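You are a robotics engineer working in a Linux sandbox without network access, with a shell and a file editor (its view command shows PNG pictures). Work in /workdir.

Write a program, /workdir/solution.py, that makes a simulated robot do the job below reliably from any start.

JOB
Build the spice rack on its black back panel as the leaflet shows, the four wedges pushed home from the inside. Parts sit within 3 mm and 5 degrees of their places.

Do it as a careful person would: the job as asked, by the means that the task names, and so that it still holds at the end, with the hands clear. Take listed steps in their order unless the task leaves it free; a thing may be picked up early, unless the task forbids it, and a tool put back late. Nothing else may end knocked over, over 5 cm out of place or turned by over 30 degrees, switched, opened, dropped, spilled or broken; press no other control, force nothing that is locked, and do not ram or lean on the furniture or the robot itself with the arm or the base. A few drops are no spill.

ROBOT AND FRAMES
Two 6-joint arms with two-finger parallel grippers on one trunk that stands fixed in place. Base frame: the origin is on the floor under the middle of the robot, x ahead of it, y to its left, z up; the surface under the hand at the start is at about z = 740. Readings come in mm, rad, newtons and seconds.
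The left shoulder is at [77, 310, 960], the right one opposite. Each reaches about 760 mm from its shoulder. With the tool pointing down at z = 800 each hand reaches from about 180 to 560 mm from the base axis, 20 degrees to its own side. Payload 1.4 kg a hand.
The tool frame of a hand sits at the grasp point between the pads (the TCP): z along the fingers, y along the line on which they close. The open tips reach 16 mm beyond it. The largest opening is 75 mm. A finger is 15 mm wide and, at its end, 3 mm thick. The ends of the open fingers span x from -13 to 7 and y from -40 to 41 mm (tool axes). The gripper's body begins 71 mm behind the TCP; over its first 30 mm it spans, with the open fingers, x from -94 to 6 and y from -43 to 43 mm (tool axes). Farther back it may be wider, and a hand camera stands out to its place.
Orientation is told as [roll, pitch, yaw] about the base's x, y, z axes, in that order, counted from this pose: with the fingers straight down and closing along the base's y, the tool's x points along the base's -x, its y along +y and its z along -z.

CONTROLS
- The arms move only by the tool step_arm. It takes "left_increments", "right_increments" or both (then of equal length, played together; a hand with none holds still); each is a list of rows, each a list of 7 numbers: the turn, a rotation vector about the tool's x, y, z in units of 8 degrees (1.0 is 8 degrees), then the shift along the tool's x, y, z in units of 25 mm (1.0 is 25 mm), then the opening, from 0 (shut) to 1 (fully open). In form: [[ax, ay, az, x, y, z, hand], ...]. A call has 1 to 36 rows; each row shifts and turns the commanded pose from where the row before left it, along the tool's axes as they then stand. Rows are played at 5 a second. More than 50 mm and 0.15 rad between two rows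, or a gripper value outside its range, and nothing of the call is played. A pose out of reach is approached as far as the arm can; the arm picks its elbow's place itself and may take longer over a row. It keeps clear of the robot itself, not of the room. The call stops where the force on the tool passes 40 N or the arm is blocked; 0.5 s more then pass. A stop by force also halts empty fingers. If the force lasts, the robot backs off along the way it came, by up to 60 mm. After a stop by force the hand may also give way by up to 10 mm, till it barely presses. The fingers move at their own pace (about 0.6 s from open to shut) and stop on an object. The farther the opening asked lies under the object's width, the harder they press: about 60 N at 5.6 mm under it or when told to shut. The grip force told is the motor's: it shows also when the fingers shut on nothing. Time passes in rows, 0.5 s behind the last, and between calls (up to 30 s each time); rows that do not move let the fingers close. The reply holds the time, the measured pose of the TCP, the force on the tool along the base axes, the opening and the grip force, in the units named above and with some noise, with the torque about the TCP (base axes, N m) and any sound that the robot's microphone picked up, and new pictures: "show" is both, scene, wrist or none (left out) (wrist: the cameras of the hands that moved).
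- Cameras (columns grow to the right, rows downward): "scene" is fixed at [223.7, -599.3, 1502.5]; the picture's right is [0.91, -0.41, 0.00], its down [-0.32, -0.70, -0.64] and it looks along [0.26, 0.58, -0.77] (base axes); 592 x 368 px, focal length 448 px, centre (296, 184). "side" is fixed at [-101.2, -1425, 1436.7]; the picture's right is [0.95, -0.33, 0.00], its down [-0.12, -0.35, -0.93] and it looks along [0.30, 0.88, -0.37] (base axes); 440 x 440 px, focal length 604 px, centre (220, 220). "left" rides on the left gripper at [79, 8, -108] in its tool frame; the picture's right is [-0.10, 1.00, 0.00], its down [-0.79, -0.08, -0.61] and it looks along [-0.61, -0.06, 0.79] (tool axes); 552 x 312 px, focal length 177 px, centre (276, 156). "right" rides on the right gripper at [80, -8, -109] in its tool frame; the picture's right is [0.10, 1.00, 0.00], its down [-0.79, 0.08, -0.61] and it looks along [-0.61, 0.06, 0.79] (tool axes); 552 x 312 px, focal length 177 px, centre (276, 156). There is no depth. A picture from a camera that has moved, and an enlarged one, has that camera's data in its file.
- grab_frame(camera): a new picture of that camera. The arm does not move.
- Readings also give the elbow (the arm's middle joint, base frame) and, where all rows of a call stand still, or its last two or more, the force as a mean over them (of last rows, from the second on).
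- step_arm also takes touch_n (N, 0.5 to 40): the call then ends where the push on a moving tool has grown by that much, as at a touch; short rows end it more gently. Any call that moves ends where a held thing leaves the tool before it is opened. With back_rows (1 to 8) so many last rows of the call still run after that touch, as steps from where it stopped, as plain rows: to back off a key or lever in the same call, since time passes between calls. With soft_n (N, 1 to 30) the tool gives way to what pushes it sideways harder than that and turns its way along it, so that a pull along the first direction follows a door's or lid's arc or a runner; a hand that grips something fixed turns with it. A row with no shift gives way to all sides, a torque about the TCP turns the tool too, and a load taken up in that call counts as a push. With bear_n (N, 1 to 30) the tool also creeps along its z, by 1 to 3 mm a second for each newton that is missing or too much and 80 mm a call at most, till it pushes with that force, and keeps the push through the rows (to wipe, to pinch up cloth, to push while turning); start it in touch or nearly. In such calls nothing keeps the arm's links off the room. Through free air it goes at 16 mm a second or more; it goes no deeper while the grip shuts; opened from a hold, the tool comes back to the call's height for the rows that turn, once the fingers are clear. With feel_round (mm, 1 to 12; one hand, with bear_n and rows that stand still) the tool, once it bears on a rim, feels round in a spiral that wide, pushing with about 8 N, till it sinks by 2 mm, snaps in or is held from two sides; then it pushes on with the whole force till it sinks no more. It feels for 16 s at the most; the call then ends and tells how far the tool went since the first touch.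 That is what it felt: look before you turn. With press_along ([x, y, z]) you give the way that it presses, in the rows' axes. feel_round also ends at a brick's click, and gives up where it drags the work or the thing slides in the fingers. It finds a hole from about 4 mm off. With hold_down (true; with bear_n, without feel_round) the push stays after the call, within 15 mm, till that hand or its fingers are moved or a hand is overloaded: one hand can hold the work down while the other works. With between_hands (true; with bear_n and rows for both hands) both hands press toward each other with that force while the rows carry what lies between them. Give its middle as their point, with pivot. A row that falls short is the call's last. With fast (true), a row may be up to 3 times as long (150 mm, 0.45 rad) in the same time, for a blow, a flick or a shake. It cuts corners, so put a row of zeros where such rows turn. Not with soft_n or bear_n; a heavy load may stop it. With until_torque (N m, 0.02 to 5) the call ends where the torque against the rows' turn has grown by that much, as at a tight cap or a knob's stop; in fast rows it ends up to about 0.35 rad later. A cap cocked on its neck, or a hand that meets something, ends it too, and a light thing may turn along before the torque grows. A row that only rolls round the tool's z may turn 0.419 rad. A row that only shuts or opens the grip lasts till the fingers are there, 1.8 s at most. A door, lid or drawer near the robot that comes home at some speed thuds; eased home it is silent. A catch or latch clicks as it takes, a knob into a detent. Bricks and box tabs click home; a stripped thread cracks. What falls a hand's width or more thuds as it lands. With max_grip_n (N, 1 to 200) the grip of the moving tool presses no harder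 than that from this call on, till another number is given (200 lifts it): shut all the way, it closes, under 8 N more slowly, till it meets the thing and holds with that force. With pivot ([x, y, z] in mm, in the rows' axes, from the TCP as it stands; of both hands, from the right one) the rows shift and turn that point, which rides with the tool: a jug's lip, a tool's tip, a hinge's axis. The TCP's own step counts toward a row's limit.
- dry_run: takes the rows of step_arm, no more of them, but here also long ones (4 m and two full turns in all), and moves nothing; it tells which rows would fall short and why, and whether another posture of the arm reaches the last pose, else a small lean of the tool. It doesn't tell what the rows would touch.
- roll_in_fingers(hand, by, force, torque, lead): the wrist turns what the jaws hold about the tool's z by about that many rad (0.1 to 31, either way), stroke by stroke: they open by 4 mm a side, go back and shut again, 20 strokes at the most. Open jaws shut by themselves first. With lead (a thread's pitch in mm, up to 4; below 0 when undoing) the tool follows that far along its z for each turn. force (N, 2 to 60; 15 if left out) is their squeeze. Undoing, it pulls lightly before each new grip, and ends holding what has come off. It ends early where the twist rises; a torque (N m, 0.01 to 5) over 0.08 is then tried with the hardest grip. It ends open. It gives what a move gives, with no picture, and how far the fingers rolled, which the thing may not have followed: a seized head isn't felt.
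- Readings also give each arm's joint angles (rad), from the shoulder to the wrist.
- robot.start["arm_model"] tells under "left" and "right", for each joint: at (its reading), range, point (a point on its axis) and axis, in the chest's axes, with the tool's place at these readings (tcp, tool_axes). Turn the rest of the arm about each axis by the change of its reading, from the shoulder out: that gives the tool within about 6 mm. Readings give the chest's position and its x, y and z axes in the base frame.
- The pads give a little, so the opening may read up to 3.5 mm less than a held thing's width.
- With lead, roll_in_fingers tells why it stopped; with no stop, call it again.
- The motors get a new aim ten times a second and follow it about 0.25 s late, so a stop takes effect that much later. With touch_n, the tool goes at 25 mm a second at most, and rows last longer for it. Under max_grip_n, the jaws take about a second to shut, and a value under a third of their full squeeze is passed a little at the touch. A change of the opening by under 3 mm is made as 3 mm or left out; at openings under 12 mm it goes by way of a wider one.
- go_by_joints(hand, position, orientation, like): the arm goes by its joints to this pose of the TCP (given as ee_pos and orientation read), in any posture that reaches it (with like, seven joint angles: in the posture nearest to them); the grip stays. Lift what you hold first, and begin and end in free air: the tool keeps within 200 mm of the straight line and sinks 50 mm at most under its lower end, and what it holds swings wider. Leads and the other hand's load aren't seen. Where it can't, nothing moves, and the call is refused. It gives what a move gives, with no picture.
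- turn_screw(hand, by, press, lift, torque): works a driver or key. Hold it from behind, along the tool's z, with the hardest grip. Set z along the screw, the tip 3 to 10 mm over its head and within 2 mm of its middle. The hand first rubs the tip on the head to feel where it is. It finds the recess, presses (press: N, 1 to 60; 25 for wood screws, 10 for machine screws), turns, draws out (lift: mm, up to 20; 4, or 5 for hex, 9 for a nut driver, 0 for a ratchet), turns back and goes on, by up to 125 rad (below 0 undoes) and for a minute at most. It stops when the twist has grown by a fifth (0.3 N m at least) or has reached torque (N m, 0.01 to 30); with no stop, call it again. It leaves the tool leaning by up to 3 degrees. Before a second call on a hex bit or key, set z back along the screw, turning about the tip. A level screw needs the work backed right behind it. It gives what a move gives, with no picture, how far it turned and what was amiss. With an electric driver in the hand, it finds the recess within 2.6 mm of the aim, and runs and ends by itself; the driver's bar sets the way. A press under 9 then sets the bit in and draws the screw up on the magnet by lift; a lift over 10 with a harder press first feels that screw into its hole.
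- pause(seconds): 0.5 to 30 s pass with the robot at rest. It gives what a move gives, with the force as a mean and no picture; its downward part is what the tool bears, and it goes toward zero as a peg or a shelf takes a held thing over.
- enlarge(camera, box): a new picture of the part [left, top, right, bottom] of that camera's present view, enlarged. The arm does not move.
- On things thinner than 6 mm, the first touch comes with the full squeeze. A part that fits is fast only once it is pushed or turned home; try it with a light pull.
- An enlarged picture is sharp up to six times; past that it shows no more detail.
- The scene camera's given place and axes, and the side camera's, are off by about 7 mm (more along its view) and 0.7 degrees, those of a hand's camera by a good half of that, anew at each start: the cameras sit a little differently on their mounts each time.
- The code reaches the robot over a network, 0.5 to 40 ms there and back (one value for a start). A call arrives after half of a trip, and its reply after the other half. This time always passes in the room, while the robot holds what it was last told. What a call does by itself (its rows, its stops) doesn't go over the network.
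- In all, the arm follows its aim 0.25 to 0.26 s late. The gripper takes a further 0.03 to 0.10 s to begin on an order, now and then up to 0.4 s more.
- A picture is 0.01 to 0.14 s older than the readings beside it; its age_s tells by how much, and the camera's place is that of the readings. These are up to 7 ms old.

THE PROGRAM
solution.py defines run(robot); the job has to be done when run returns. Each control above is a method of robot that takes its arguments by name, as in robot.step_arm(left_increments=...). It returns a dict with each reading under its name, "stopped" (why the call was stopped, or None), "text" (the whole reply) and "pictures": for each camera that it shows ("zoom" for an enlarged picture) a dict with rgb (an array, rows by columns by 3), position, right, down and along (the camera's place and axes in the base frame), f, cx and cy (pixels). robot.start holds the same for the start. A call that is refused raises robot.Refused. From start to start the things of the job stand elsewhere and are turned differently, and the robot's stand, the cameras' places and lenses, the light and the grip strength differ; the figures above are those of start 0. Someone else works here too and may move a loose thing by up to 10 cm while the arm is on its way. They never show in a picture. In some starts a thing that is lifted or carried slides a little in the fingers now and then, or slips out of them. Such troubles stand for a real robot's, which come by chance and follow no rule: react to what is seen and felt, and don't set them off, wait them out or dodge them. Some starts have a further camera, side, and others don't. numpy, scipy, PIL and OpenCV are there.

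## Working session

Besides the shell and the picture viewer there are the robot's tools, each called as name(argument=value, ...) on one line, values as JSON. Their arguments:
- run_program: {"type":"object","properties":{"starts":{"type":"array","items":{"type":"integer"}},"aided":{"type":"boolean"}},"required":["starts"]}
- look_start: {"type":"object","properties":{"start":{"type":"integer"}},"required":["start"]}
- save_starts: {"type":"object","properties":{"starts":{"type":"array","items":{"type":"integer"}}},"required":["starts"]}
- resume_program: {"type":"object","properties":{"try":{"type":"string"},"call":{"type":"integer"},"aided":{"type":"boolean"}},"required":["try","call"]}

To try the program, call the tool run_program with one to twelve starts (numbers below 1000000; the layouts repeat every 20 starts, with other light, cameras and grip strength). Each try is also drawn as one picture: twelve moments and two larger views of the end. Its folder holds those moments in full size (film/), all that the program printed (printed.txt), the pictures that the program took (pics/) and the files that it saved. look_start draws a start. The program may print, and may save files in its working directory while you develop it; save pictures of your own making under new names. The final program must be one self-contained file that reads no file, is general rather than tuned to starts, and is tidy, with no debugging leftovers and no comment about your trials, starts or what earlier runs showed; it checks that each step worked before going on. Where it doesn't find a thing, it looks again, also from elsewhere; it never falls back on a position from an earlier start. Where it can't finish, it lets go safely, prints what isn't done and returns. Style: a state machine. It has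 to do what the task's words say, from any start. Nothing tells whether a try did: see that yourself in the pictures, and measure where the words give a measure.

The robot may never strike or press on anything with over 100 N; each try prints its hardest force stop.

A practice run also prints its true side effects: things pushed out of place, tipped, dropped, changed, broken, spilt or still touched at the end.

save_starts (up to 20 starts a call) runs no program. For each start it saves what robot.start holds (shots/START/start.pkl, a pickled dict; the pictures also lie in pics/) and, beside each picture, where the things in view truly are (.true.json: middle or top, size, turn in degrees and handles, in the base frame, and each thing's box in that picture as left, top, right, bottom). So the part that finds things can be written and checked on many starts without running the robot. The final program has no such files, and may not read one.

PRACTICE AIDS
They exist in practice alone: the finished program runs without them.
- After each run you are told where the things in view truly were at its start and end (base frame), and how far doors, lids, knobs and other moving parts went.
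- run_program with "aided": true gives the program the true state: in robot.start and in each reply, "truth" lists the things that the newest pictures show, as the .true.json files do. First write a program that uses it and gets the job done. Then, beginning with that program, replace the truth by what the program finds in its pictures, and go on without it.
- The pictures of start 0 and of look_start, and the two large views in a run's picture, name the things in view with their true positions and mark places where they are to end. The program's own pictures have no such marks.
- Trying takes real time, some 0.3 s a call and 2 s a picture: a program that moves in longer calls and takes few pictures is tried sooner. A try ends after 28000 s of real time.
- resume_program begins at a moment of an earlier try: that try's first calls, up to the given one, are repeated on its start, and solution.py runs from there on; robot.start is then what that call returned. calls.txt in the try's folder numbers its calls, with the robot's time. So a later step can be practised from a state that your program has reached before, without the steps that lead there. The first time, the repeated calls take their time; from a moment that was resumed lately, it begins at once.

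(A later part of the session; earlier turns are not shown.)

run_program(starts=[72,73,74,75,76,77,78,79,80,81,82,83])

```text
start 72: the program ran to its end; ended at 955 s after 895 calls; force stops 0; side effects: none; picture: runs/034_start72/film.png
truly, at the start (base frame, mm): spice rack back middle [505.0, -33.0, 746.0], turned -80.0 degrees; birch side panel middle [500.0, 210.0, 795.0], turned 0.0 degrees; white shelf strip middle [500.0, -215.0, 776.0], turned 0.0 degrees; oak guard rail middle [329.0, 101.0, 744.0], turned -93.0 degrees; walnut wedge middle [471.0, 355.0, 751.0], turned -161.0 degrees; walnut wedge middle [597.0, 260.0, 751.0], turned -40.0 degrees; birch side panel middle [500.0, 155.0, 795.0], turned 0.0 degrees; white shelf strip middle [500.0, -270.0, 776.0], turned 0.0 degrees; oak guard rail middle [319.0, -214.0, 744.0], turned -79.0 degrees; walnut wedge middle [396.0, -394.0, 751.0], turned -58.0 degrees; walnut wedge middle [518.0, -390.0, 751.0], turned 108.0 degrees; black divider middle [500.0, 265.0, 776.0], turned 0.0 degrees; green rocker switch middle [360.0, 510.0, 760.0], turned -90.0 degrees; white rocker switch middle [440.0, 510.0, 760.0], turned -90.0 degrees; clear fuse cover middle [335.0, 630.0, 752.0], turned -90.0 degrees; yellow rocker switch middle [520.0, 510.0, 760.0], turned -90.0 degrees
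truly, at the end (base frame, mm): spice rack back middle [421.0, -31.0, 746.0], turned -89.0 degrees; birch side panel middle [420.0, 69.0, 790.0], turned 1.0 degrees; white shelf strip middle [436.0, -30.0, 782.0], turned 91.0 degrees; oak guard rail middle [389.0, -31.0, 816.0], turned -89.0 degrees; walnut wedge middle [388.0, 69.0, 832.0], turned 91.0 degrees; walnut wedge middle [480.0, -130.0, 832.0], turned -89.0 degrees; birch side panel middle [422.0, -131.0, 790.0], turned 1.0 degrees; white shelf strip middle [346.0, -32.0, 782.0], turned 91.0 degrees; oak guard rail middle [479.0, -30.0, 816.0], turned -89.0 degrees; walnut wedge middle [390.0, -131.0, 832.0], turned -89.0 degrees; walnut wedge middle [478.0, 71.0, 832.0], turned 91.0 degrees; black divider middle [391.0, -31.0, 782.0], turned 1.0 degrees; green rocker switch middle [360.0, 510.0, 760.0], turned -90.0 degrees; blue plug middle [297.0, -521.0, 747.0], turned 0.0 degrees; blue plug middle [342.0, -521.0, 747.0], turned 0.0 degrees; green plug middle [382.0, -521.0, 747.0], turned 0.0 degrees
back_offs 0 again 0 | END c895 11 mounted; real 44 min cpu 290 s

start 73: the program ran to its end; ended at 1155 s after 1141 calls; force stops 0; side effects: none; picture: runs/034_start73/film.png
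truly, at the start (base frame, mm): spice rack back middle [542.0, -24.0, 746.0], turned -93.0 degrees; birch side panel middle [500.0, 210.0, 795.0], turned 0.0 degrees; white shelf strip middle [500.0, -215.0, 776.0], turned 0.0 degrees; oak guard rail middle [335.0, 208.0, 744.0], turned -99.0 degrees; walnut wedge middle [505.0, 336.0, 751.0], turned 36.0 degrees; walnut wedge middle [671.0, 273.0, 751.0], turned -49.0 degrees; birch side panel middle [500.0, 155.0, 795.0], turned 0.0 degrees; white shelf strip middle [500.0, -270.0, 776.0], turned 0.0 degrees; oak guard rail middle [332.0, -284.0, 744.0], turned 85.0 degrees; walnut wedge middle [437.0, -329.0, 751.0], turned -19.0 degrees; walnut wedge middle [382.0, -117.0, 751.0], turned 147.0 degrees; black divider middle [500.0, 265.0, 776.0], turned 0.0 degrees; green rocker switch middle [360.0, 510.0, 760.0], turned -90.0 degrees; clear fuse cover middle [335.0, 630.0, 752.0], turned -90.0 degrees; white rocker switch middle [440.0, 510.0, 760.0], turned -90.0 degrees; yellow rocker switch middle [520.0, 510.0, 760.0], turned -90.0 degrees
truly, at the end (base frame, mm): spice rack back middle [417.0, -15.0, 746.0], turned -90.0 degrees; birch side panel middle [417.0, 86.0, 790.0], turned 0.0 degrees; white shelf strip middle [342.0, -14.0, 782.0], turned 90.0 degrees; oak guard rail middle [385.0, -14.0, 817.0], turned -90.0 degrees; walnut wedge middle [474.0, -115.0, 832.0], turned -90.0 degrees; walnut wedge middle [475.0, 86.0, 832.0], turned 90.0 degrees; birch side panel middle [416.0, -114.0, 790.0], turned 0.0 degrees; white shelf strip middle [432.0, -14.0, 782.0], turned 90.0 degrees; oak guard rail middle [474.0, -14.0, 816.0], turned 90.0 degrees; walnut wedge middle [385.0, 85.0, 832.0],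 turned 90.0 degrees; walnut wedge middle [384.0, -115.0, 832.0], turned -90.0 degrees; black divider middle [387.0, -14.0, 782.0], turned 0.0 degrees; green rocker switch middle [360.0, 510.0, 760.0], turned -90.0 degrees; blue plug middle [297.0, -521.0, 747.0], turned 0.0 degrees; blue plug middle [342.0, -521.0, 747.0], turned 0.0 degrees; green plug middle [382.0, -521.0, 747.0], turned 0.0 degrees
back_offs 0 again 2 | Setback: the right arm was stopped: stopped in row 5 (right hand): the held thing left the | Setback: a rail is not where it was | END c1141 11 mounted; real 50 min cpu 315 s

start 74: the program ran to its end; ended at 913 s after 944 calls; force stops 0; side effects: none; picture: runs/034_start74/film.png
truly, at the start (base frame, mm): spice rack back middle [479.0, -37.0, 746.0], turned -94.0 degrees; birch side panel middle [450.0, 210.0, 795.0], turned 0.0 degrees; white shelf strip middle [450.0, -215.0, 776.0], turned 0.0 degrees; oak guard rail middle [291.0, 88.0, 744.0], turned 92.0 degrees; walnut wedge middle [641.0, 319.0, 751.0], turned 134.0 degrees; walnut wedge middle [322.0, 354.0, 751.0], turned 131.0 degrees; birch side panel middle [450.0, 155.0, 795.0], turned 0.0 degrees; white shelf strip middle [450.0, -270.0, 776.0], turned 0.0 degrees; oak guard rail middle [260.0, -291.0, 744.0], turned -84.0 degrees; walnut wedge middle [270.0, -120.0, 751.0], turned 42.0 degrees; walnut wedge middle [345.0, -322.0, 751.0], turned -32.0 degrees; black divider middle [450.0, 265.0, 776.0], turned 0.0 degrees; green rocker switch middle [310.0, 510.0, 760.0], turned -90.0 degrees; white rocker switch middle [390.0, 510.0, 760.0], turned -90.0 degrees; yellow rocker switch middle [470.0, 510.0, 760.0], turned -90.0 degrees; leaflet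 middle [736.0, 14.0, 873.0], turned -91.0 degrees
truly, at the end (base frame, mm): spice rack back middle [423.0, -22.0, 746.0], turned -88.0 degrees; birch side panel middle [420.0, 78.0, 790.0], turned 2.0 degrees; white shelf strip middle [438.0, -22.0, 782.0], turned 92.0 degrees; oak guard rail middle [391.0, -23.0, 816.0], turned 92.0 degrees; walnut wedge middle [484.0, -121.0, 832.0], turned -89.0 degrees; walnut wedge middle [388.0, 76.0, 832.0], turned 91.0 degrees; birch side panel middle [425.0, -122.0, 790.0], turned 2.0 degrees; white shelf strip middle [348.0, -24.0, 782.0], turned 92.0 degrees; oak guard rail middle [481.0, -20.0, 816.0], turned 91.0 degrees; walnut wedge middle [478.0, 80.0, 832.0], turned 91.0 degrees; walnut wedge middle [394.0, -123.0, 832.0], turned -89.0 degrees; black divider middle [393.0, -23.0, 782.0], turned 2.0 degrees; green rocker switch middle [310.0, 510.0, 760.0], turned -90.0 degrees; blue plug middle [293.0, -521.0, 747.0], turned 0.0 degrees; green plug middle [332.0, -521.0, 747.0], turned 0.0 degrees; white rocker switch middle [390.0, 510.0, 760.0], turned -90.0 degrees
back_offs 0 again 0 | Setback: a rail is not where it was | END c944 11 mounted; real 39 min cpu 251 s

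start 75: the program ran to its end; ended at 853 s after 907 calls; force stops 0; side effects: none; picture: runs/034_start75/film.png
truly, at the start (base frame, mm): spice rack back middle [510.0, -17.0, 746.0], turned -105.0 degrees; birch side panel middle [500.0, 210.0, 795.0], turned 0.0 degrees; white shelf strip middle [500.0, -215.0, 776.0], turned 0.0 degrees; oak guard rail middle [274.0, 209.0, 744.0], turned -93.0 degrees; walnut wedge middle [354.0, 236.0, 751.0], turned -6.0 degrees; walnut wedge middle [360.0, 186.0, 751.0], turned -155.0 degrees; birch side panel middle [500.0, 155.0, 795.0], turned 0.0 degrees; white shelf strip middle [500.0, -270.0, 776.0], turned 0.0 degrees; oak guard rail middle [345.0, -180.0, 744.0], turned -90.0 degrees; walnut wedge middle [298.0, -239.0, 751.0], turned 70.0 degrees; walnut wedge middle [584.0, -418.0, 751.0], turned -37.0 degrees; black divider middle [500.0, 265.0, 776.0], turned 0.0 degrees; green rocker switch middle [360.0, 510.0, 760.0], turned -90.0 degrees
truly, at the end (base frame, mm): spice rack back middle [424.0, -22.0, 746.0], turned -88.0 degrees; birch side panel middle [420.0, 78.0, 790.0], turned 2.0 degrees; white shelf strip middle [439.0, -21.0, 782.0], turned 92.0 degrees; oak guard rail middle [481.0, -20.0, 816.0], turned -88.0 degrees; walnut wedge middle [485.0, -121.0, 832.0], turned -88.0 degrees; walnut wedge middle [388.0, 77.0, 832.0], turned 92.0 degrees; birch side panel middle [427.0, -122.0, 790.0], turned 2.0 degrees; white shelf strip middle [349.0, -24.0, 782.0], turned 92.0 degrees; oak guard rail middle [392.0, -23.0, 816.0], turned -88.0 degrees; walnut wedge middle [395.0, -123.0, 832.0], turned -88.0 degrees; walnut wedge middle [478.0, 80.0, 832.0], turned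 92.0 degrees; black divider middle [394.0, -23.0, 782.0], turned 2.0 degrees; green rocker switch middle [360.0, 510.0, 760.0], turned -90.0 degrees; blue plug middle [297.0, -521.0, 747.0], turned 0.0 degrees; blue plug middle [342.0, -521.0, 747.0], turned 0.0 degrees; green plug middle [382.0, -521.0, 747.0], turned 0.0 degrees
back_offs 0 again 1 | END c907 11 mounted; real 35 min cpu 233 s

start 76: the program ran to its end; ended at 862 s after 916 calls; force stops 0; side effects: none; picture: runs/034_start76/film.png
truly, at the start (base frame, mm): spice rack back middle [543.0, -26.0, 746.0], turned -93.0 degrees; birch side panel middle [500.0, 210.0, 795.0], turned 0.0 degrees; white shelf strip middle [500.0, -215.0, 776.0], turned 0.0 degrees; oak guard rail middle [304.0, 103.0, 744.0], turned -91.0 degrees; walnut wedge middle [380.0, 252.0, 751.0], turned -40.0 degrees; walnut wedge middle [333.0, 287.0, 751.0], turned -86.0 degrees; birch side panel middle [500.0, 155.0, 795.0], turned 0.0 degrees; white shelf strip middle [500.0, -270.0, 776.0], turned 0.0 degrees; oak guard rail middle [332.0, -195.0, 744.0], turned -96.0 degrees; walnut wedge middle [495.0, -410.0, 751.0], turned 57.0 degrees; walnut wedge middle [452.0, -333.0, 751.0], turned -70.0 degrees; black divider middle [500.0, 265.0, 776.0], turned 0.0 degrees; blue plug middle [297.0, -521.0, 747.0], turned 0.0 degrees; blue plug middle [342.0, -521.0, 747.0], turned 0.0 degrees; green plug middle [382.0, -521.0, 747.0], turned 0.0 degrees
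truly, at the end (base frame, mm): spice rack back middle [405.0, -35.0, 746.0], turned -90.0 degrees; birch side panel middle [404.0, 65.0, 790.0], turned 0.0 degrees; white shelf strip middle [420.0, -35.0, 782.0], turned 90.0 degrees; oak guard rail middle [373.0, -35.0, 816.0], turned -90.0 degrees; walnut wedge middle [463.0, 66.0, 832.0], turned 90.0 degrees; walnut wedge middle [372.0, 65.0, 832.0], turned 90.0 degrees; birch side panel middle [405.0, -135.0, 790.0], turned 0.0 degrees; white shelf strip middle [330.0, -36.0, 782.0], turned 90.0 degrees; oak guard rail middle [462.0, -35.0, 816.0], turned -90.0 degrees; walnut wedge middle [463.0, -136.0, 832.0], turned -90.0 degrees; walnut wedge middle [373.0, -136.0, 832.0], turned -90.0 degrees; black divider middle [375.0, -35.0, 782.0], turned 0.0 degrees; green rocker switch middle [360.0, 510.0, 760.0], turned -90.0 degrees; blue plug middle [297.0, -521.0, 747.0], turned 0.0 degrees; blue plug middle [342.0, -521.0, 747.0], turned 0.0 degrees; green plug middle [382.0, -521.0, 747.0], turned 0.0 degrees
back_offs 0 again 0 | END c916 11 mounted; real 37 min cpu 232 s

start 77: the program ran to its end; ended at 1427 s after 1229 calls; force stops 0; side effects: none; picture: runs/034_start77/film.png
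truly, at the start (base frame, mm): spice rack back middle [489.0, -35.0, 746.0], turned -88.0 degrees; birch side panel middle [450.0, 210.0, 795.0], turned 0.0 degrees; white shelf strip middle [450.0, -215.0, 776.0], turned 0.0 degrees; oak guard rail middle [278.0, 103.0, 744.0], turned 73.0 degrees; walnut wedge middle [302.0, 356.0, 751.0], turned 114.0 degrees; walnut wedge middle [428.0, 334.0, 751.0], turned 162.0 degrees; birch side panel middle [450.0, 155.0, 795.0], turned 0.0 degrees; white shelf strip middle [450.0, -270.0, 776.0], turned 0.0 degrees; oak guard rail middle [260.0, -169.0, 744.0], turned -93.0 degrees; walnut wedge middle [477.0, -420.0, 751.0], turned 70.0 degrees; walnut wedge middle [385.0, -416.0, 751.0], turned -109.0 degrees; black divider middle [450.0, 265.0, 776.0], turned 0.0 degrees; leaflet middle [726.0, 12.0, 873.0], turned -95.0 degrees; blue plug middle [292.0, -521.0, 747.0], turned 0.0 degrees; green plug middle [332.0, -521.0, 747.0], turned 0.0 degrees; blue plug middle [247.0, -521.0, 747.0], turned 0.0 degrees
truly, at the end (base frame, mm): spice rack back middle [415.0, -23.0, 746.0], turned -89.0 degrees; birch side panel middle [414.0, 77.0, 790.0], turned 1.0 degrees; white shelf strip middle [430.0, -22.0, 782.0], turned 91.0 degrees; oak guard rail middle [473.0, -22.0, 816.0], turned 91.0 degrees; walnut wedge middle [413.0, 270.0, 763.0], turned 13.0 degrees; walnut wedge middle [381.0, 77.0, 832.0], turned 91.0 degrees; birch side panel middle [417.0, -123.0, 790.0], turned 1.0 degrees; white shelf strip middle [340.0, -24.0, 782.0], turned 91.0 degrees; oak guard rail middle [383.0, -23.0, 816.0], turned -89.0 degrees; walnut wedge middle [472.0, 79.0, 832.0], turned 91.0 degrees; walnut wedge middle [385.0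, -124.0, 832.0], turned -89.0 degrees; black divider middle [385.0, -23.0, 782.0], turned 1.0 degrees; green rocker switch middle [310.0, 510.0, 760.0], turned -90.0 degrees; blue plug middle [292.0, -521.0, 747.0], turned 0.0 degrees; white rocker switch middle [390.0, 510.0, 760.0], turned -90.0 degrees; green plug middle [332.0, -521.0, 747.0], turned 0.0 degrees
back_offs 0 again 0 | ft the t | Setback: a wedge is not where it was | Setback: no wedge is in sight and in reach | Setback: no wedge is in sight and in reach | Setback: no wedge is in sight and in reach | Setback: no wedge is in sight and in reach | Setback: no wedge is in sight and in reach | Setback: no wedge is in sight and in reach | Setback: no wedge is in sight and in reach | Setback: no wedge is in sight and in reach | Setback: no wedge is in sight and in reach | Setback: no wedge is in sight and in reach | Setback: no wedge is in sight and in reach | Setback: no wedge is in sight and in reach | Setback: no wedge is in sight and in reach | Not done: 1 x wedge | END c1229 10 mounted; real 52 min cpu 391 s

start 78: the program ran to its end; ended at 1125 s after 1070 calls; force stops 0; side effects: none; picture: runs/034_start78/film.png
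truly, at the start (base frame, mm): spice rack back middle [509.0, -72.0, 746.0], turned -91.0 degrees; birch side panel middle [500.0, 160.0, 795.0], turned 0.0 degrees; white shelf strip middle [500.0, -265.0, 776.0], turned 0.0 degrees; oak guard rail middle [311.0, 48.0, 744.0], turned -102.0 degrees; walnut wedge middle [678.0, 206.0, 751.0], turned -8.0 degrees; walnut wedge middle [475.0, 281.0, 751.0], turned -76.0 degrees; birch side panel middle [500.0, 105.0, 795.0], turned 0.0 degrees; white shelf strip middle [500.0, -320.0, 776.0], turned 0.0 degrees; oak guard rail middle [321.0, -261.0, 744.0], turned -92.0 degrees; walnut wedge middle [419.0, -420.0, 751.0], turned -159.0 degrees; walnut wedge middle [426.0, -235.0, 751.0], turned 166.0 degrees; black divider middle [500.0, 215.0, 776.0], turned 0.0 degrees; blue plug middle [297.0, -571.0, 747.0], turned 0.0 degrees; blue plug middle [342.0, -571.0, 747.0], turned 0.0 degrees; green plug middle [382.0, -571.0, 747.0], turned 0.0 degrees; green rocker switch middle [360.0, 460.0, 760.0], turned -90.0 degrees
truly, at the end (base frame, mm): spice rack back middle [393.0, -81.0, 746.0], turned -90.0 degrees; birch side panel middle [394.0, 19.0, 790.0], turned 0.0 degrees; white shelf strip middle [318.0, -81.0, 782.0], turned 90.0 degrees; oak guard rail middle [451.0, -82.0, 816.0], turned 90.0 degrees; walnut wedge middle [451.0, -182.0, 832.0], turned -90.0 degrees; walnut wedge middle [361.0, 19.0, 832.0], turned 89.0 degrees; birch side panel middle [392.0, -181.0, 790.0], turned 0.0 degrees; white shelf strip middle [408.0, -81.0, 782.0], turned 90.0 degrees; oak guard rail middle [361.0, -81.0, 816.0], turned -90.0 degrees; walnut wedge middle [360.0, -182.0, 832.0], turned -90.0 degrees; walnut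 wedge middle [452.0, 19.0, 832.0], turned 90.0 degrees; black divider middle [363.0, -81.0, 782.0], turned 0.0 degrees; green rocker switch middle [360.0, 460.0, 760.0], turned -90.0 degrees; white rocker switch middle [440.0, 460.0, 760.0], turned -90.0 degrees; blue plug middle [297.0, -571.0, 747.0], turned 0.0 degrees; clear fuse cover middle [335.0, 580.0, 752.0], turned -90.0 degrees
back_offs 0 again 0 | Setback: a rail is not where it was | Setback: a rail is not where it was | Setback: a wedge cannot be made out in the fingers | END c1070 11 mounted; real 44 min cpu 320 s

start 79: the program ran to its end; ended at 916 s after 937 calls; force stops 0; side effects: none; picture: runs/034_start79/film.png
truly, at the start (base frame, mm): spice rack back middle [486.0, -11.0, 746.0], turned -91.0 degrees; birch side panel middle [500.0, 210.0, 795.0], turned 0.0 degrees; white shelf strip middle [500.0, -215.0, 776.0], turned 0.0 degrees; oak guard rail middle [338.0, 120.0, 744.0], turned 89.0 degrees; walnut wedge middle [345.0, 278.0, 751.0], turned -7.0 degrees; walnut wedge middle [406.0, 323.0, 751.0], turned -71.0 degrees; birch side panel middle [500.0, 155.0, 795.0], turned 0.0 degrees; white shelf strip middle [500.0, -270.0, 776.0], turned 0.0 degrees; oak guard rail middle [323.0, -168.0, 744.0], turned -92.0 degrees; walnut wedge middle [472.0, -373.0, 751.0], turned 100.0 degrees; walnut wedge middle [522.0, -355.0, 751.0], turned -28.0 degrees; black divider middle [500.0, 265.0, 776.0], turned 0.0 degrees; green plug middle [382.0, -521.0, 747.0], turned 0.0 degrees; blue plug middle [342.0, -521.0, 747.0], turned 0.0 degrees; green plug middle [427.0, -521.0, 747.0], turned 0.0 degrees; blue plug middle [297.0, -521.0, 747.0], turned 0.0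 degrees
truly, at the end (base frame, mm): spice rack back middle [406.0, -36.0, 746.0], turned -90.0 degrees; birch side panel middle [406.0, 64.0, 790.0], turned 0.0 degrees; white shelf strip middle [421.0, -35.0, 782.0], turned 90.0 degrees; oak guard rail middle [464.0, -36.0, 816.0], turned 90.0 degrees; walnut wedge middle [464.0, 65.0, 832.0], turned 90.0 degrees; walnut wedge middle [374.0, 64.0, 832.0], turned 90.0 degrees; birch side panel middle [405.0, -136.0, 790.0], turned 0.0 degrees; white shelf strip middle [331.0, -35.0, 782.0], turned 90.0 degrees; oak guard rail middle [374.0, -36.0, 816.0], turned -90.0 degrees; walnut wedge middle [373.0, -136.0, 832.0], turned -90.0 degrees; walnut wedge middle [463.0, -137.0, 832.0], turned -90.0 degrees; black divider middle [376.0, -35.0, 782.0], turned 0.0 degrees; green rocker switch middle [360.0, 510.0, 760.0], turned -90.0 degrees; blue plug middle [297.0, -521.0, 747.0], turned 0.0 degrees; blue plug middle [342.0, -521.0, 747.0], turned 0.0 degrees; green plug middle [382.0, -521.0, 747.0], turned 0.0 degrees
back_offs 0 again 0 | Setback: a rail is not where it was | END c937 11 mounted; real 37 min cpu 244 s

start 80: the program ran to its end; ended at 1023 s after 1058 calls; force stops 0; side effects: none; picture: runs/034_start80/film.png
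truly, at the start (base frame, mm): spice rack back middle [499.0, -40.0, 746.0], turned -95.0 degrees; birch side panel middle [500.0, 210.0, 795.0], turned 0.0 degrees; white shelf strip middle [500.0, -215.0, 776.0], turned 0.0 degrees; oak guard rail middle [328.0, 114.0, 744.0], turned 103.0 degrees; walnut wedge middle [645.0, 256.0, 751.0], turned 160.0 degrees; walnut wedge middle [620.0, 310.0, 751.0], turned -15.0 degrees; birch side panel middle [500.0, 155.0, 795.0], turned 0.0 degrees; white shelf strip middle [500.0, -270.0, 776.0], turned 0.0 degrees; oak guard rail middle [309.0, -202.0, 744.0], turned -82.0 degrees; walnut wedge middle [488.0, -335.0, 751.0], turned -18.0 degrees; walnut wedge middle [647.0, -79.0, 751.0], turned 67.0 degrees; black divider middle [500.0, 265.0, 776.0], turned 0.0 degrees; green rocker switch middle [360.0, 510.0, 760.0], turned -90.0 degrees; white rocker switch middle [440.0, 510.0, 760.0], turned -90.0 degrees; clear fuse cover middle [335.0, 630.0, 752.0], turned -90.0 degrees; yellow rocker switch middle [520.0, 510.0, 760.0], turned -90.0 degrees
truly, at the end (base frame, mm): spice rack back middle [414.0, -28.0, 746.0], turned -92.0 degrees; birch side panel middle [417.0, 72.0, 790.0], turned -2.0 degrees; white shelf strip middle [339.0, -26.0, 782.0], turned 88.0 degrees; oak guard rail middle [382.0, -27.0, 816.0], turned 88.0 degrees; walnut wedge middle [469.0, -131.0, 832.0], turned -92.0 degrees; walnut wedge middle [385.0, 72.0, 832.0], turned 88.0 degrees; birch side panel middle [411.0, -128.0, 790.0], turned -2.0 degrees; white shelf strip middle [429.0, -28.0, 782.0], turned 88.0 degrees; oak guard rail middle [472.0, -30.0, 816.0], turned -92.0 degrees; walnut wedge middle [379.0, -128.0, 832.0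], turned -92.0 degrees; walnut wedge middle [475.0, 71.0, 832.0], turned 88.0 degrees; black divider middle [384.0, -27.0, 782.0], turned -2.0 degrees; green rocker switch middle [360.0, 510.0, 760.0], turned -90.0 degrees; blue plug middle [297.0, -521.0, 747.0], turned 0.0 degrees; blue plug middle [342.0, -521.0, 747.0], turned 0.0 degrees; green plug middle [382.0, -521.0, 747.0], turned 0.0 degrees
back_offs 1 again 0 | END c1058 11 mounted; real 45 min cpu 301 s

start 81: the program ran to its end; ended at 1005 s after 1021 calls; force stops 0; side effects: none; picture: runs/034_start81/film.png
truly, at the start (base frame, mm): spice rack back middle [518.0, -74.0, 746.0], turned -112.0 degrees; birch side panel middle [500.0, 160.0, 795.0], turned 0.0 degrees; white shelf strip middle [500.0, -265.0, 776.0], turned 0.0 degrees; oak guard rail middle [296.0, 80.0, 744.0], turned -89.0 degrees; walnut wedge middle [373.0, 225.0, 751.0], turned -143.0 degrees; walnut wedge middle [695.0, 181.0, 751.0], turned -15.0 degrees; birch side panel middle [500.0, 105.0, 795.0], turned 0.0 degrees; white shelf strip middle [500.0, -320.0, 776.0], turned 0.0 degrees; oak guard rail middle [320.0, -203.0, 744.0], turned -79.0 degrees; walnut wedge middle [438.0, -394.0, 751.0], turned -154.0 degrees; walnut wedge middle [341.0, -378.0, 751.0], turned -169.0 degrees; black divider middle [500.0, 215.0, 776.0], turned 0.0 degrees; green rocker switch middle [360.0, 460.0, 760.0], turned -90.0 degrees; white rocker switch middle [440.0, 460.0, 760.0], turned -90.0 degrees; blue plug middle [342.0, -571.0, 747.0], turned 0.0 degrees; green plug middle [382.0, -571.0, 747.0], turned 0.0 degrees
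truly, at the end (base frame, mm): spice rack back middle [387.0, -82.0, 746.0], turned -91.0 degrees; birch side panel middle [387.0, 19.0, 790.0], turned -1.0 degrees; white shelf strip middle [312.0, -80.0, 782.0], turned 89.0 degrees; oak guard rail middle [355.0, -81.0, 816.0], turned 89.0 degrees; walnut wedge middle [355.0, 19.0, 832.0], turned 89.0 degrees; walnut wedge middle [446.0, 19.0, 832.0], turned 89.0 degrees; birch side panel middle [386.0, -181.0, 790.0], turned -1.0 degrees; white shelf strip middle [402.0, -81.0, 782.0], turned 89.0 degrees; oak guard rail middle [445.0, -82.0, 816.0], turned -91.0 degrees; walnut wedge middle [443.0, -183.0, 832.0], turned -91.0 degrees; walnut wedge middle [353.0, -181.0, 832.0], turned -91.0 degrees; black divider middle [356.0, -81.0, 782.0], turned -1.0 degrees; green rocker switch middle [360.0, 460.0, 760.0], turned -90.0 degrees; white rocker switch middle [440.0, 460.0, 760.0], turned -90.0 degrees; blue plug middle [297.0, -571.0, 747.0], turned 0.0 degrees; blue plug middle [342.0, -571.0, 747.0], turned 0.0 degrees
back_offs 0 again 0 | Setback: the right arm was stopped: stopped in row 4 (right hand): the held thing left the | END c1021 11 mounted; real 44 min cpu 283 s

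start 82: the program ran to its end; ended at 934 s after 959 calls; force stops 0; side effects: none; picture: runs/034_start82/film.png
truly, at the start (base frame, mm): spice rack back middle [530.0, -10.0, 746.0], turned 93.0 degrees; birch side panel middle [500.0, 210.0, 795.0], turned 0.0 degrees; white shelf strip middle [500.0, -215.0, 776.0], turned 0.0 degrees; oak guard rail middle [321.0, 122.0, 744.0], turned -104.0 degrees; walnut wedge middle [384.0, 324.0, 751.0], turned 114.0 degrees; walnut wedge middle [667.0, 199.0, 751.0], turned -18.0 degrees; birch side panel middle [500.0, 155.0, 795.0], turned 0.0 degrees; white shelf strip middle [500.0, -270.0, 776.0], turned 0.0 degrees; oak guard rail middle [318.0, -216.0, 744.0], turned 86.0 degrees; walnut wedge middle [303.0, -388.0, 751.0], turned -104.0 degrees; walnut wedge middle [385.0, -374.0, 751.0], turned 50.0 degrees; black divider middle [500.0, 265.0, 776.0], turned 0.0 degrees; green rocker switch middle [360.0, 510.0, 760.0], turned -90.0 degrees; white rocker switch middle [440.0, 510.0, 760.0], turned -90.0 degrees; clear fuse cover middle [335.0, 630.0, 752.0], turned -90.0 degrees; yellow rocker switch middle [520.0, 510.0, 760.0], turned -90.0 degrees
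truly, at the end (base frame, mm): spice rack back middle [413.0, -32.0, 746.0], turned 89.0 degrees; birch side panel middle [412.0, -132.0, 790.0], turned 179.0 degrees; white shelf strip middle [488.0, -33.0, 782.0], turned 89.0 degrees; oak guard rail middle [355.0, -32.0, 816.0], turned -91.0 degrees; walnut wedge middle [356.0, 68.0, 832.0], turned 89.0 degrees; walnut wedge middle [446.0, 68.0, 832.0], turned 89.0 degrees; birch side panel middle [414.0, 68.0, 790.0], turned 179.0 degrees; white shelf strip middle [398.0, -32.0, 782.0], turned 89.0 degrees; oak guard rail middle [445.0, -33.0, 817.0], turned 90.0 degrees; walnut wedge middle [354.0, -132.0, 832.0], turned -91.0 degrees; walnut wedge middle [445.0, -133.0, 832.0], turned -90.0 degrees; black divider middle [443.0, -33.0, 782.0], turned -1.0 degrees; green rocker switch middle [360.0, 510.0, 760.0], turned -90.0 degrees; blue plug middle [297.0, -521.0, 747.0], turned 0.0 degrees; blue plug middle [342.0, -521.0, 747.0], turned 0.0 degrees; green plug middle [382.0, -521.0, 747.0], turned 0.0 degrees
back_offs 0 again 0 | END c959 11 mounted; real 39 min cpu 244 s

start 83: the program ran to its end; ended at 1047 s after 1101 calls; force stops 0; side effects: none; picture: runs/034_start83/film.png
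truly, at the start (base frame, mm): spice rack back middle [462.0, -14.0, 746.0], turned -91.0 degrees; birch side panel middle [450.0, 210.0, 795.0], turned 0.0 degrees; white shelf strip middle [450.0, -215.0, 776.0], turned 0.0 degrees; oak guard rail middle [278.0, 142.0, 744.0], turned -87.0 degrees; walnut wedge middle [289.0, 347.0, 751.0], turned 77.0 degrees; walnut wedge middle [591.0, 291.0, 751.0], turned -119.0 degrees; birch side panel middle [450.0, 155.0, 795.0], turned 0.0 degrees; white shelf strip middle [450.0, -270.0, 776.0], turned 0.0 degrees; oak guard rail middle [275.0, -205.0, 744.0], turned -84.0 degrees; walnut wedge middle [581.0, -181.0, 751.0], turned -6.0 degrees; walnut wedge middle [452.0, -393.0, 751.0], turned -31.0 degrees; black divider middle [450.0, 265.0, 776.0], turned 0.0 degrees; white rocker switch middle [390.0, 510.0, 760.0], turned -90.0 degrees; green rocker switch middle [310.0, 510.0, 760.0], turned -90.0 degrees; yellow rocker switch middle [470.0, 510.0, 760.0], turned -90.0 degrees; leaflet middle [736.0, -58.0, 873.0], turned -87.0 degrees
truly, at the end (base frame, mm): spice rack back middle [415.0, -26.0, 746.0], turned -88.0 degrees; birch side panel middle [411.0, 74.0, 790.0], turned 2.0 degrees; white shelf strip middle [431.0, -25.0, 782.0], turned 92.0 degrees; oak guard rail middle [473.0, -23.0, 816.0], turned -88.0 degrees; walnut wedge middle [379.0, 74.0, 832.0], turned 92.0 degrees; walnut wedge middle [477.0, -124.0, 832.0], turned -88.0 degrees; birch side panel middle [419.0, -125.0, 790.0], turned 2.0 degrees; white shelf strip middle [341.0, -28.0, 782.0], turned 92.0 degrees; oak guard rail middle [384.0, -27.0, 816.0], turned -88.0 degrees; walnut wedge middle [469.0, 77.0, 832.0], turned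 92.0 degrees; walnut wedge middle [388.0, -127.0, 832.0], turned -88.0 degrees; black divider middle [386.0, -27.0, 782.0], turned 2.0 degrees; green rocker switch middle [310.0, 510.0, 760.0], turned -90.0 degrees; blue plug middle [292.0, -521.0, 747.0], turned 0.0 degrees; green plug middle [332.0, -521.0, 747.0], turned 0.0 degrees; white rocker switch middle [390.0, 510.0, 760.0], turned -90.0 degrees
back_offs 2 again 1 | Not done: 1 x shelf | END c1101 11 mounted; real 48 min cpu 318 s
```

```bash
cd /workdir; ls runs/034_start77 | head -30; cut -c1-420 runs/034_start77/log.txt | tail -75
```

```text
L
calls.txt
film
film.png
log.txt
pics
printed.txt
solution.py
 insert2 c501 push[1.6 0.3 0.4|1.6 0.4 -1.8] L68(0.96)[-0.1 0.2 0.0|-0.1 0.4 -0.1] Fz7 ->3
 release c508 L69(0.97) off 0.4
choose 6s left rail u30 turn180 tilt24 cost 2.5 from (279 104|73) SLOT (0 58|180)
 pick_up c517 L70(0.99) L71(0.99) L72(0.97) line_up c531 L73(0.95) eyes 1 mirror 1
 insert0 c536 home*2 L75(0.97)[2.3 0.0 28.4|4.8 -0.5 61.0] Fz0 push[1.6 0.8 24.6|4.1 0.2 57.0][-4.8 0.8 21.8|-1.5 1.1 59.0][-4.0 0.2 20.2|-2.9 1.0 41.3] L76(0.96)[-0.7 -0.1 20.2|0.3 -0.7 41.1] Fz-1 ->1
 insert1 c550 home*2 L77(0.95)[-0.6 0.0 20.4|-0.4 0.5 29.4] Fz-1 push[4.0 0.1 23.2|4.1 -1.1 21.0][-3.4 -0.0 22.9|-3.3 0.4 25.9][0.1 0.3 20.9|0.1 0.1 21.6][-0.7 -0.1 22.4|-0.7 0.3 20.5] L78(0.88)[-0.4 -0.1 22.0|-0.4 0.1 19.9] Fz-1 ->2
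 insert2 c562 push[1.2 0.2 -0.7|1.2 -0.1 -2.9] L79(0.95)[-0.0 0.4 0.0|-0.0 0.6 0.1] Fz7 ->3
 release c566 L80(0.99) off 0.4
choose 10s left wedge u-18 turn180 tilt4 cost 1.3 from (429 334|161) SLOT (-101 -32|180)
 pick_up c572 L81(1.00) L82(0.98) L83(0.96) line_up c585 L84(0.98) eyes 1 mirror 1 feel_bed c589 td(-2.1 -0N) td(3.6 4N) L85(0.85) trim -0.6
 insert0 c594 home*3 L88(0.97)[-33.7 -2.0 2.0] Fz-1 push[-28.7 -1.7 2.3][-26.7 2.0 2.1][-22.9 1.3 2.5][-15.9 0.0 1.8] L89(0.95)[-17.0 -0.2 2.1] Fz0 ->1
 insert1 c609 push[1.8 1.1 1.6] L90(1.00)[0.3 0.4 1.5] Fz0 ->2
 release c612 L91(1.00 back 2.6/0.2) off 0.5
choose 4s right wedge u-18 turn180 tilt8 cost 1.4 from (385 -416|-108) SLOT (101 -32|0)
 pick_up c617 L92(0.98) L93(0.95) L94(1.00) line_up c632 L95(1.00) eyes 1 mirror 1 feel_bed c636 td(-0.8 -0N) td(2.7 8N) td(5.0 10N) L96(0.95) trim -0.4
 insert0 c641 home*4 L98(1.00)[-33.1 -1.8 1.0] Fz-1 push[-26.9 -1.9 0.8][-26.6 1.4 1.8][-24.0 1.2 0.9][-12.9 0.2 0.4] L99(1.00)[-14.7 -0.4 0.7] Fz1 ->1
 insert1 c655 push[4.5 -0.6 1.1] L100(1.00)[1.2 -0.5 1.7] Fz3 ->2
 release c658 L101(1.00) off 0.7
choose 3s left wedge u-18 turn180 tilt12 cost 2.0 from (303 357|114) SLOT (-101 58|180)
 pick_up c663 L102(0.99) L103(1.00) L104(1.00) line_up c676 TEXT c677 stopped in row 6 (left hand): the held thing left the tool; the commanded pose is now the measured one
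Setback: the left arm was stopped: stopped in row 6 (left hand): the held thing left the tool; the commanded pose is now the measured one

 recover c677
 survey c679 91s back(416 -22 746|-89) wedge(477 -419 751|69)
choose 14s right wedge u-18 turn0 tilt8 cost 5.1 from (477 -419|69) to (252 120|90)
 pick_up c711 L105(1.00) L106(0.82) L107(0.00 -wedge)Setback: a wedge is not where it was

 recover c722
 survey c724 68s back(415 -23 746|-89) wedge(483 -421 751|70)
choose 31s right wedge u-15 turn0 tilt0 cost 10.7 from (483 -421|70) to (252 40|90)
 pick_up c759 L108(0.96) L109(0.93) L110(1.00) put_down c774 L111(1.00) td(0.8 2N) td(3.8 8N) L112(0.88)
choose 3s left wedge u-18 turn180 tilt8 cost 2.0 from (255 40|89) SLOT (-101 58|180)
 pick_up c784 L113(0.99) L114(0.98) L115(0.98) line_up c798 L116(1.00) eyes 1 mirror 1 feel_bed c803 td(-3.3 -2N) td(4.1 6N) L117(0.98) trim -0.2
 insert0 c808 home*3 L119(1.00)[-32.7 -2.2 0.9] Fz-1 push[-28.3 -1.7 0.8][-26.2 1.8 0.7][-23.1 1.2 2.3][-14.5 0.2 1.6] L120(1.00)[-15.8 -0.0 1.4] Fz-1 ->1
 insert1 c821 push[2.3 0.6 0.9] L121(1.00)[0.5 0.1 1.1] Fz-0 ->2
 release c824 L122(0.98 back 2.8/0.2) off 0.5Setback: no wedge is in sight and in reach

 recover c829
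 survey c829 67s back(415 -22 747|-89)Setback: no wedge is in sight and in reach

 recover c860
 survey c860 138s back(416 -22 746|-89)Setback: no wedge is in sight and in reach

 recover c894
 survey c894 145s back(416 -22 746|-89)Setback: no wedge is in sight and in reach

 recover c928
 survey c928 109s back(416 -22 746|-89)Setback: no wedge is in sight and in reach

 recover c958
 survey c958 71s back(416 -22 746|-89)Setback: no wedge is in sight and in reach

 recover c992
 survey c992 65s back(416 -22 746|-89)Setback: no wedge is in sight and in reach

 recover c1027
 survey c1027 78s back(416 -22 746|-89)Setback: no wedge is in sight and in reach

 recover c1061
 survey c1061 87s back(416 -22 746|-89)Setback: no wedge is in sight and in reach

 recover c1094
 survey c1094 102s back(416 -22 746|-89)Setback: no wedge is in sight and in reach

 recover c1126
 survey c1126 107s back(416 -22 746|-89)Setback: no wedge is in sight and in reach

 recover c1161
 survey c1161 105s back(416 -22 746|-89)Setback: no wedge is in sight and in reach

 recover c1197
 survey c1197 96s back(416 -22 746|-89)Setback: no wedge is in sight and in reach

 finish c1228Not done: 1 x wedge
END c1229 10 mounted; real 52 min cpu 391 s
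```

View /workdir/runs/034_start77/film.png

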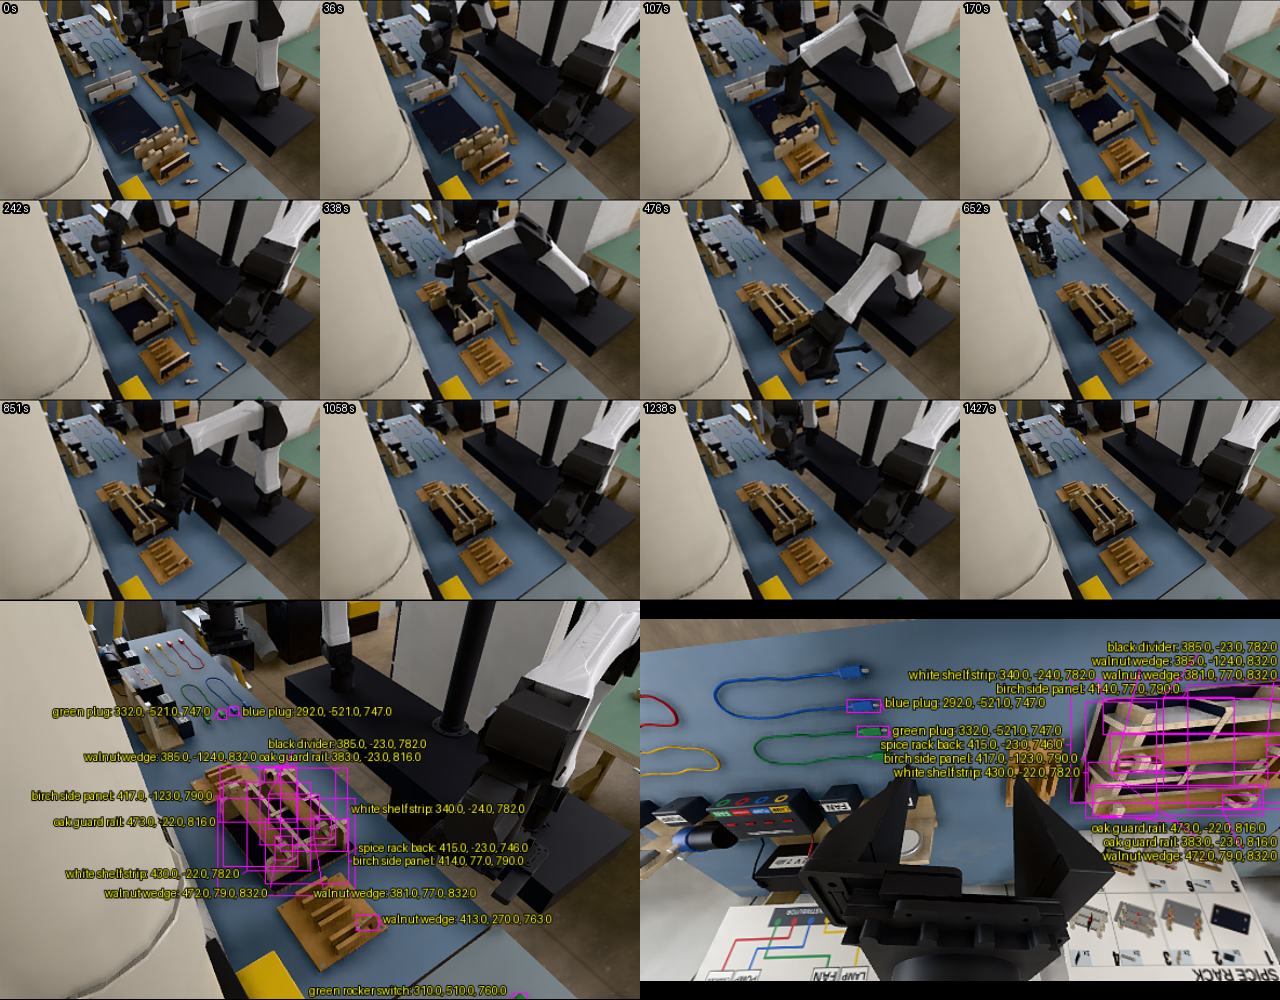

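```bash
cd /workdir; for s in 83; do echo "=== $s"; grep -n -B3 -A6 "back_off\|take_hold_again\|inspect\|Setback" runs/034_start$s/log.txt | cut -c1-520; done
```

```text
=== 83
34- pick_up c449 L58(0.85) L59(0.88) L60(0.78) line_up c467 L61(0.92) eyes 2 mirror 1
35- insert0 c476 home*5 L64(0.88)[1.0 -0.5 28.5|3.6 0.2 61.6] Fz1 push[1.3 -1.3 24.3|3.9 -0.4 57.5][-5.0 -0.3 20.6|-1.9 1.0 56.7][-3.5 -0.6 17.8|-2.6 0.4 37.0] L65(0.82 rail 0.6/1.9)[-2.2 0.1 22.3|-1.9 1.4 33.8] Fz-1 ->1
36- insert1 c508 home*2 L66(0.88)[-0.6 0.4 21.1|-0.4 0.3 30.6] Fz-1 push[3.8 -1.4 27.0|3.8 -0.3 24.5][-3.8 0.3 21.9|-3.7 1.6 25.3][-1.5 0.1 23.3|-1.5 1.2 24.9][-1.4 -0.2 23.1|-1.4 1.1 22.1] L67(0.88 rail 1.3/2.8)[-1.7 -0.0 17.6|-1.5 1.5 26.6] Fz2 ->1 push[3.6 -0.6 25.7|3.6 0.5 19.7][-2.1 -1.1 22.7|-2.1 -0.5 20.7][0.1 -1.3 24.4|0.1 -1.2 20.5] L68(0.85 rail 2.2/4.3)[-0.6 -0.1 13.4|-0.3 -0.2 25.9] Fz-2 ->1
37: back_off c535
38- insert1 c535 home*9 L74(0.96)[0.5 0.1 20.9|0.7 0.9 30.6] Fz-1 push[7.2 -0.3 30.4|7.3 -0.8 24.9][2.7 -1.3 26.8|2.7 -0.9 24.2][4.6 0.3 27.9|4.6 -0.0 24.3][3.9 -0.5 29.4|4.0 -0.4 22.4] L75(0.93 rail 1.1/2.1)[3.3 -1.6 26.4|3.3 -0.4 26.5] Fz8 ->0 push[6.9 -0.8 32.7|7.1 -0.7 23.5][3.0 -2.8 30.4|3.2 -1.5 22.7][5.3 -1.3 31.7|5.5 -0.8 22.9] L76(0.90 rail 1.4/2.6)[4.3 -1.8 26.5|4.3 -0.6 26.4] Fz4 ->0
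39: back_off c599 L77(0.96) line_up c606 L78(0.97) eyes 2 mirror -1
40- insert0 c614 home*3 L80(0.96)[2.1 0.4 30.4|4.9 -0.2 64.8] Fz2 push[1.0 0.1 24.5|3.8 -0.0 59.0][-4.1 -0.6 25.3|-0.9 1.4 61.8][-3.5 0.1 22.7|-2.4 1.1 43.5] L81(0.89)[-0.6 -0.2 22.3|0.5 0.8 43.8] Fz-0 ->1
41- insert1 c638 home*3 L82(0.93)[-0.5 -0.2 20.8|-0.3 -1.3 30.4] Fz0 push[3.0 0.1 22.6|3.0 -1.2 20.7][-2.5 -0.1 23.6|-2.5 -0.4 25.2][-0.8 0.2 23.4|-0.8 -0.5 23.6][-0.9 0.1 22.7|-0.8 0.0 20.8] L83(0.95)[-0.7 0.5 22.8|-0.7 0.0 20.5] Fz-1 ->2
42- insert2 c657 push[1.3 0.1 0.5|1.3 -1.1 -2.2] L84(0.95)[-0.2 0.5 0.1|-0.2 -0.1 0.2] Fz8 ->3
43- release c664 L85(0.98) off 0.5
44-choose 7s right rail u-30 turn0 tilt8 cost 1.4 from (279 142|93) SLOT (0 58|180)
45- pick_up c673 L86(0.60) L87(0.96) L88(0.90) line_up c690 L89(0.92) eyes 2 mirror -1
--
74- insert1 c1018 push[-0.1 0.4 0.9] L148(0.94 back 5.4/1.2 -back)[-9.0 0.2 0.0] Fz2 ->1 push[9.1 6.5 1.2][9.6 2.0 0.9][9.7 3.3 0.6] L149(1.00 back 5.5/1.9 -side -rail -wedge)[2.4 -0.5 2.2] Fz-1 ->2
75- release c1026 L150(1.00 -wedge) off 0.2
76-choose 0s
77: inspect c1031 L151(0.91) off 0.8 0.9 0.8 0.8 0.6 1.2 0.6 0.8 0.8 2.3 0.4 L152(0.95) off 0.4 0.4 2.5 0.4 0.8 0.5 0.5 0.5 0.2 1.8 0.3
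78-choose 1s
79: inspect c1046 L153(0.89) off 0.6 0.6 0.6 0.8 0.5 0.8 0.6 0.8 0.6 2.3 0.2 L154(0.94) off 0.3 0.4 0.6 0.4 0.6 0.4 0.5 0.5 0.3 2.2 0.3
80-choose 0s left wedge u-18 turn180 tilt8 cost 0.9 from (379 72|93) SLOT (-101 -32|180)
81: take_hold_again c1062 L155(1.00) L156(0.85) L157(0.97) L158(0.97)
82- insert1 c1077 push[4.7 -1.1 1.1] L159(1.00)[1.5 0.1 1.6] Fz3 ->2
83- release c1080 L160(1.00) off 0.4
84-choose 0s
85: inspect c1085 L161(0.91) off 0.7 0.7 0.8 1.0 0.7 0.5 0.5 1.1 0.9 0.2 0.2 L162(0.96) off 0.4 0.2 2.4 0.5 0.6 1.0 0.5 0.5 0.2 0.4 0.3
86- finish c1100Not done: 1 x shelf
87-END c1101 11 mounted; real 48 min cpu 318 s
```

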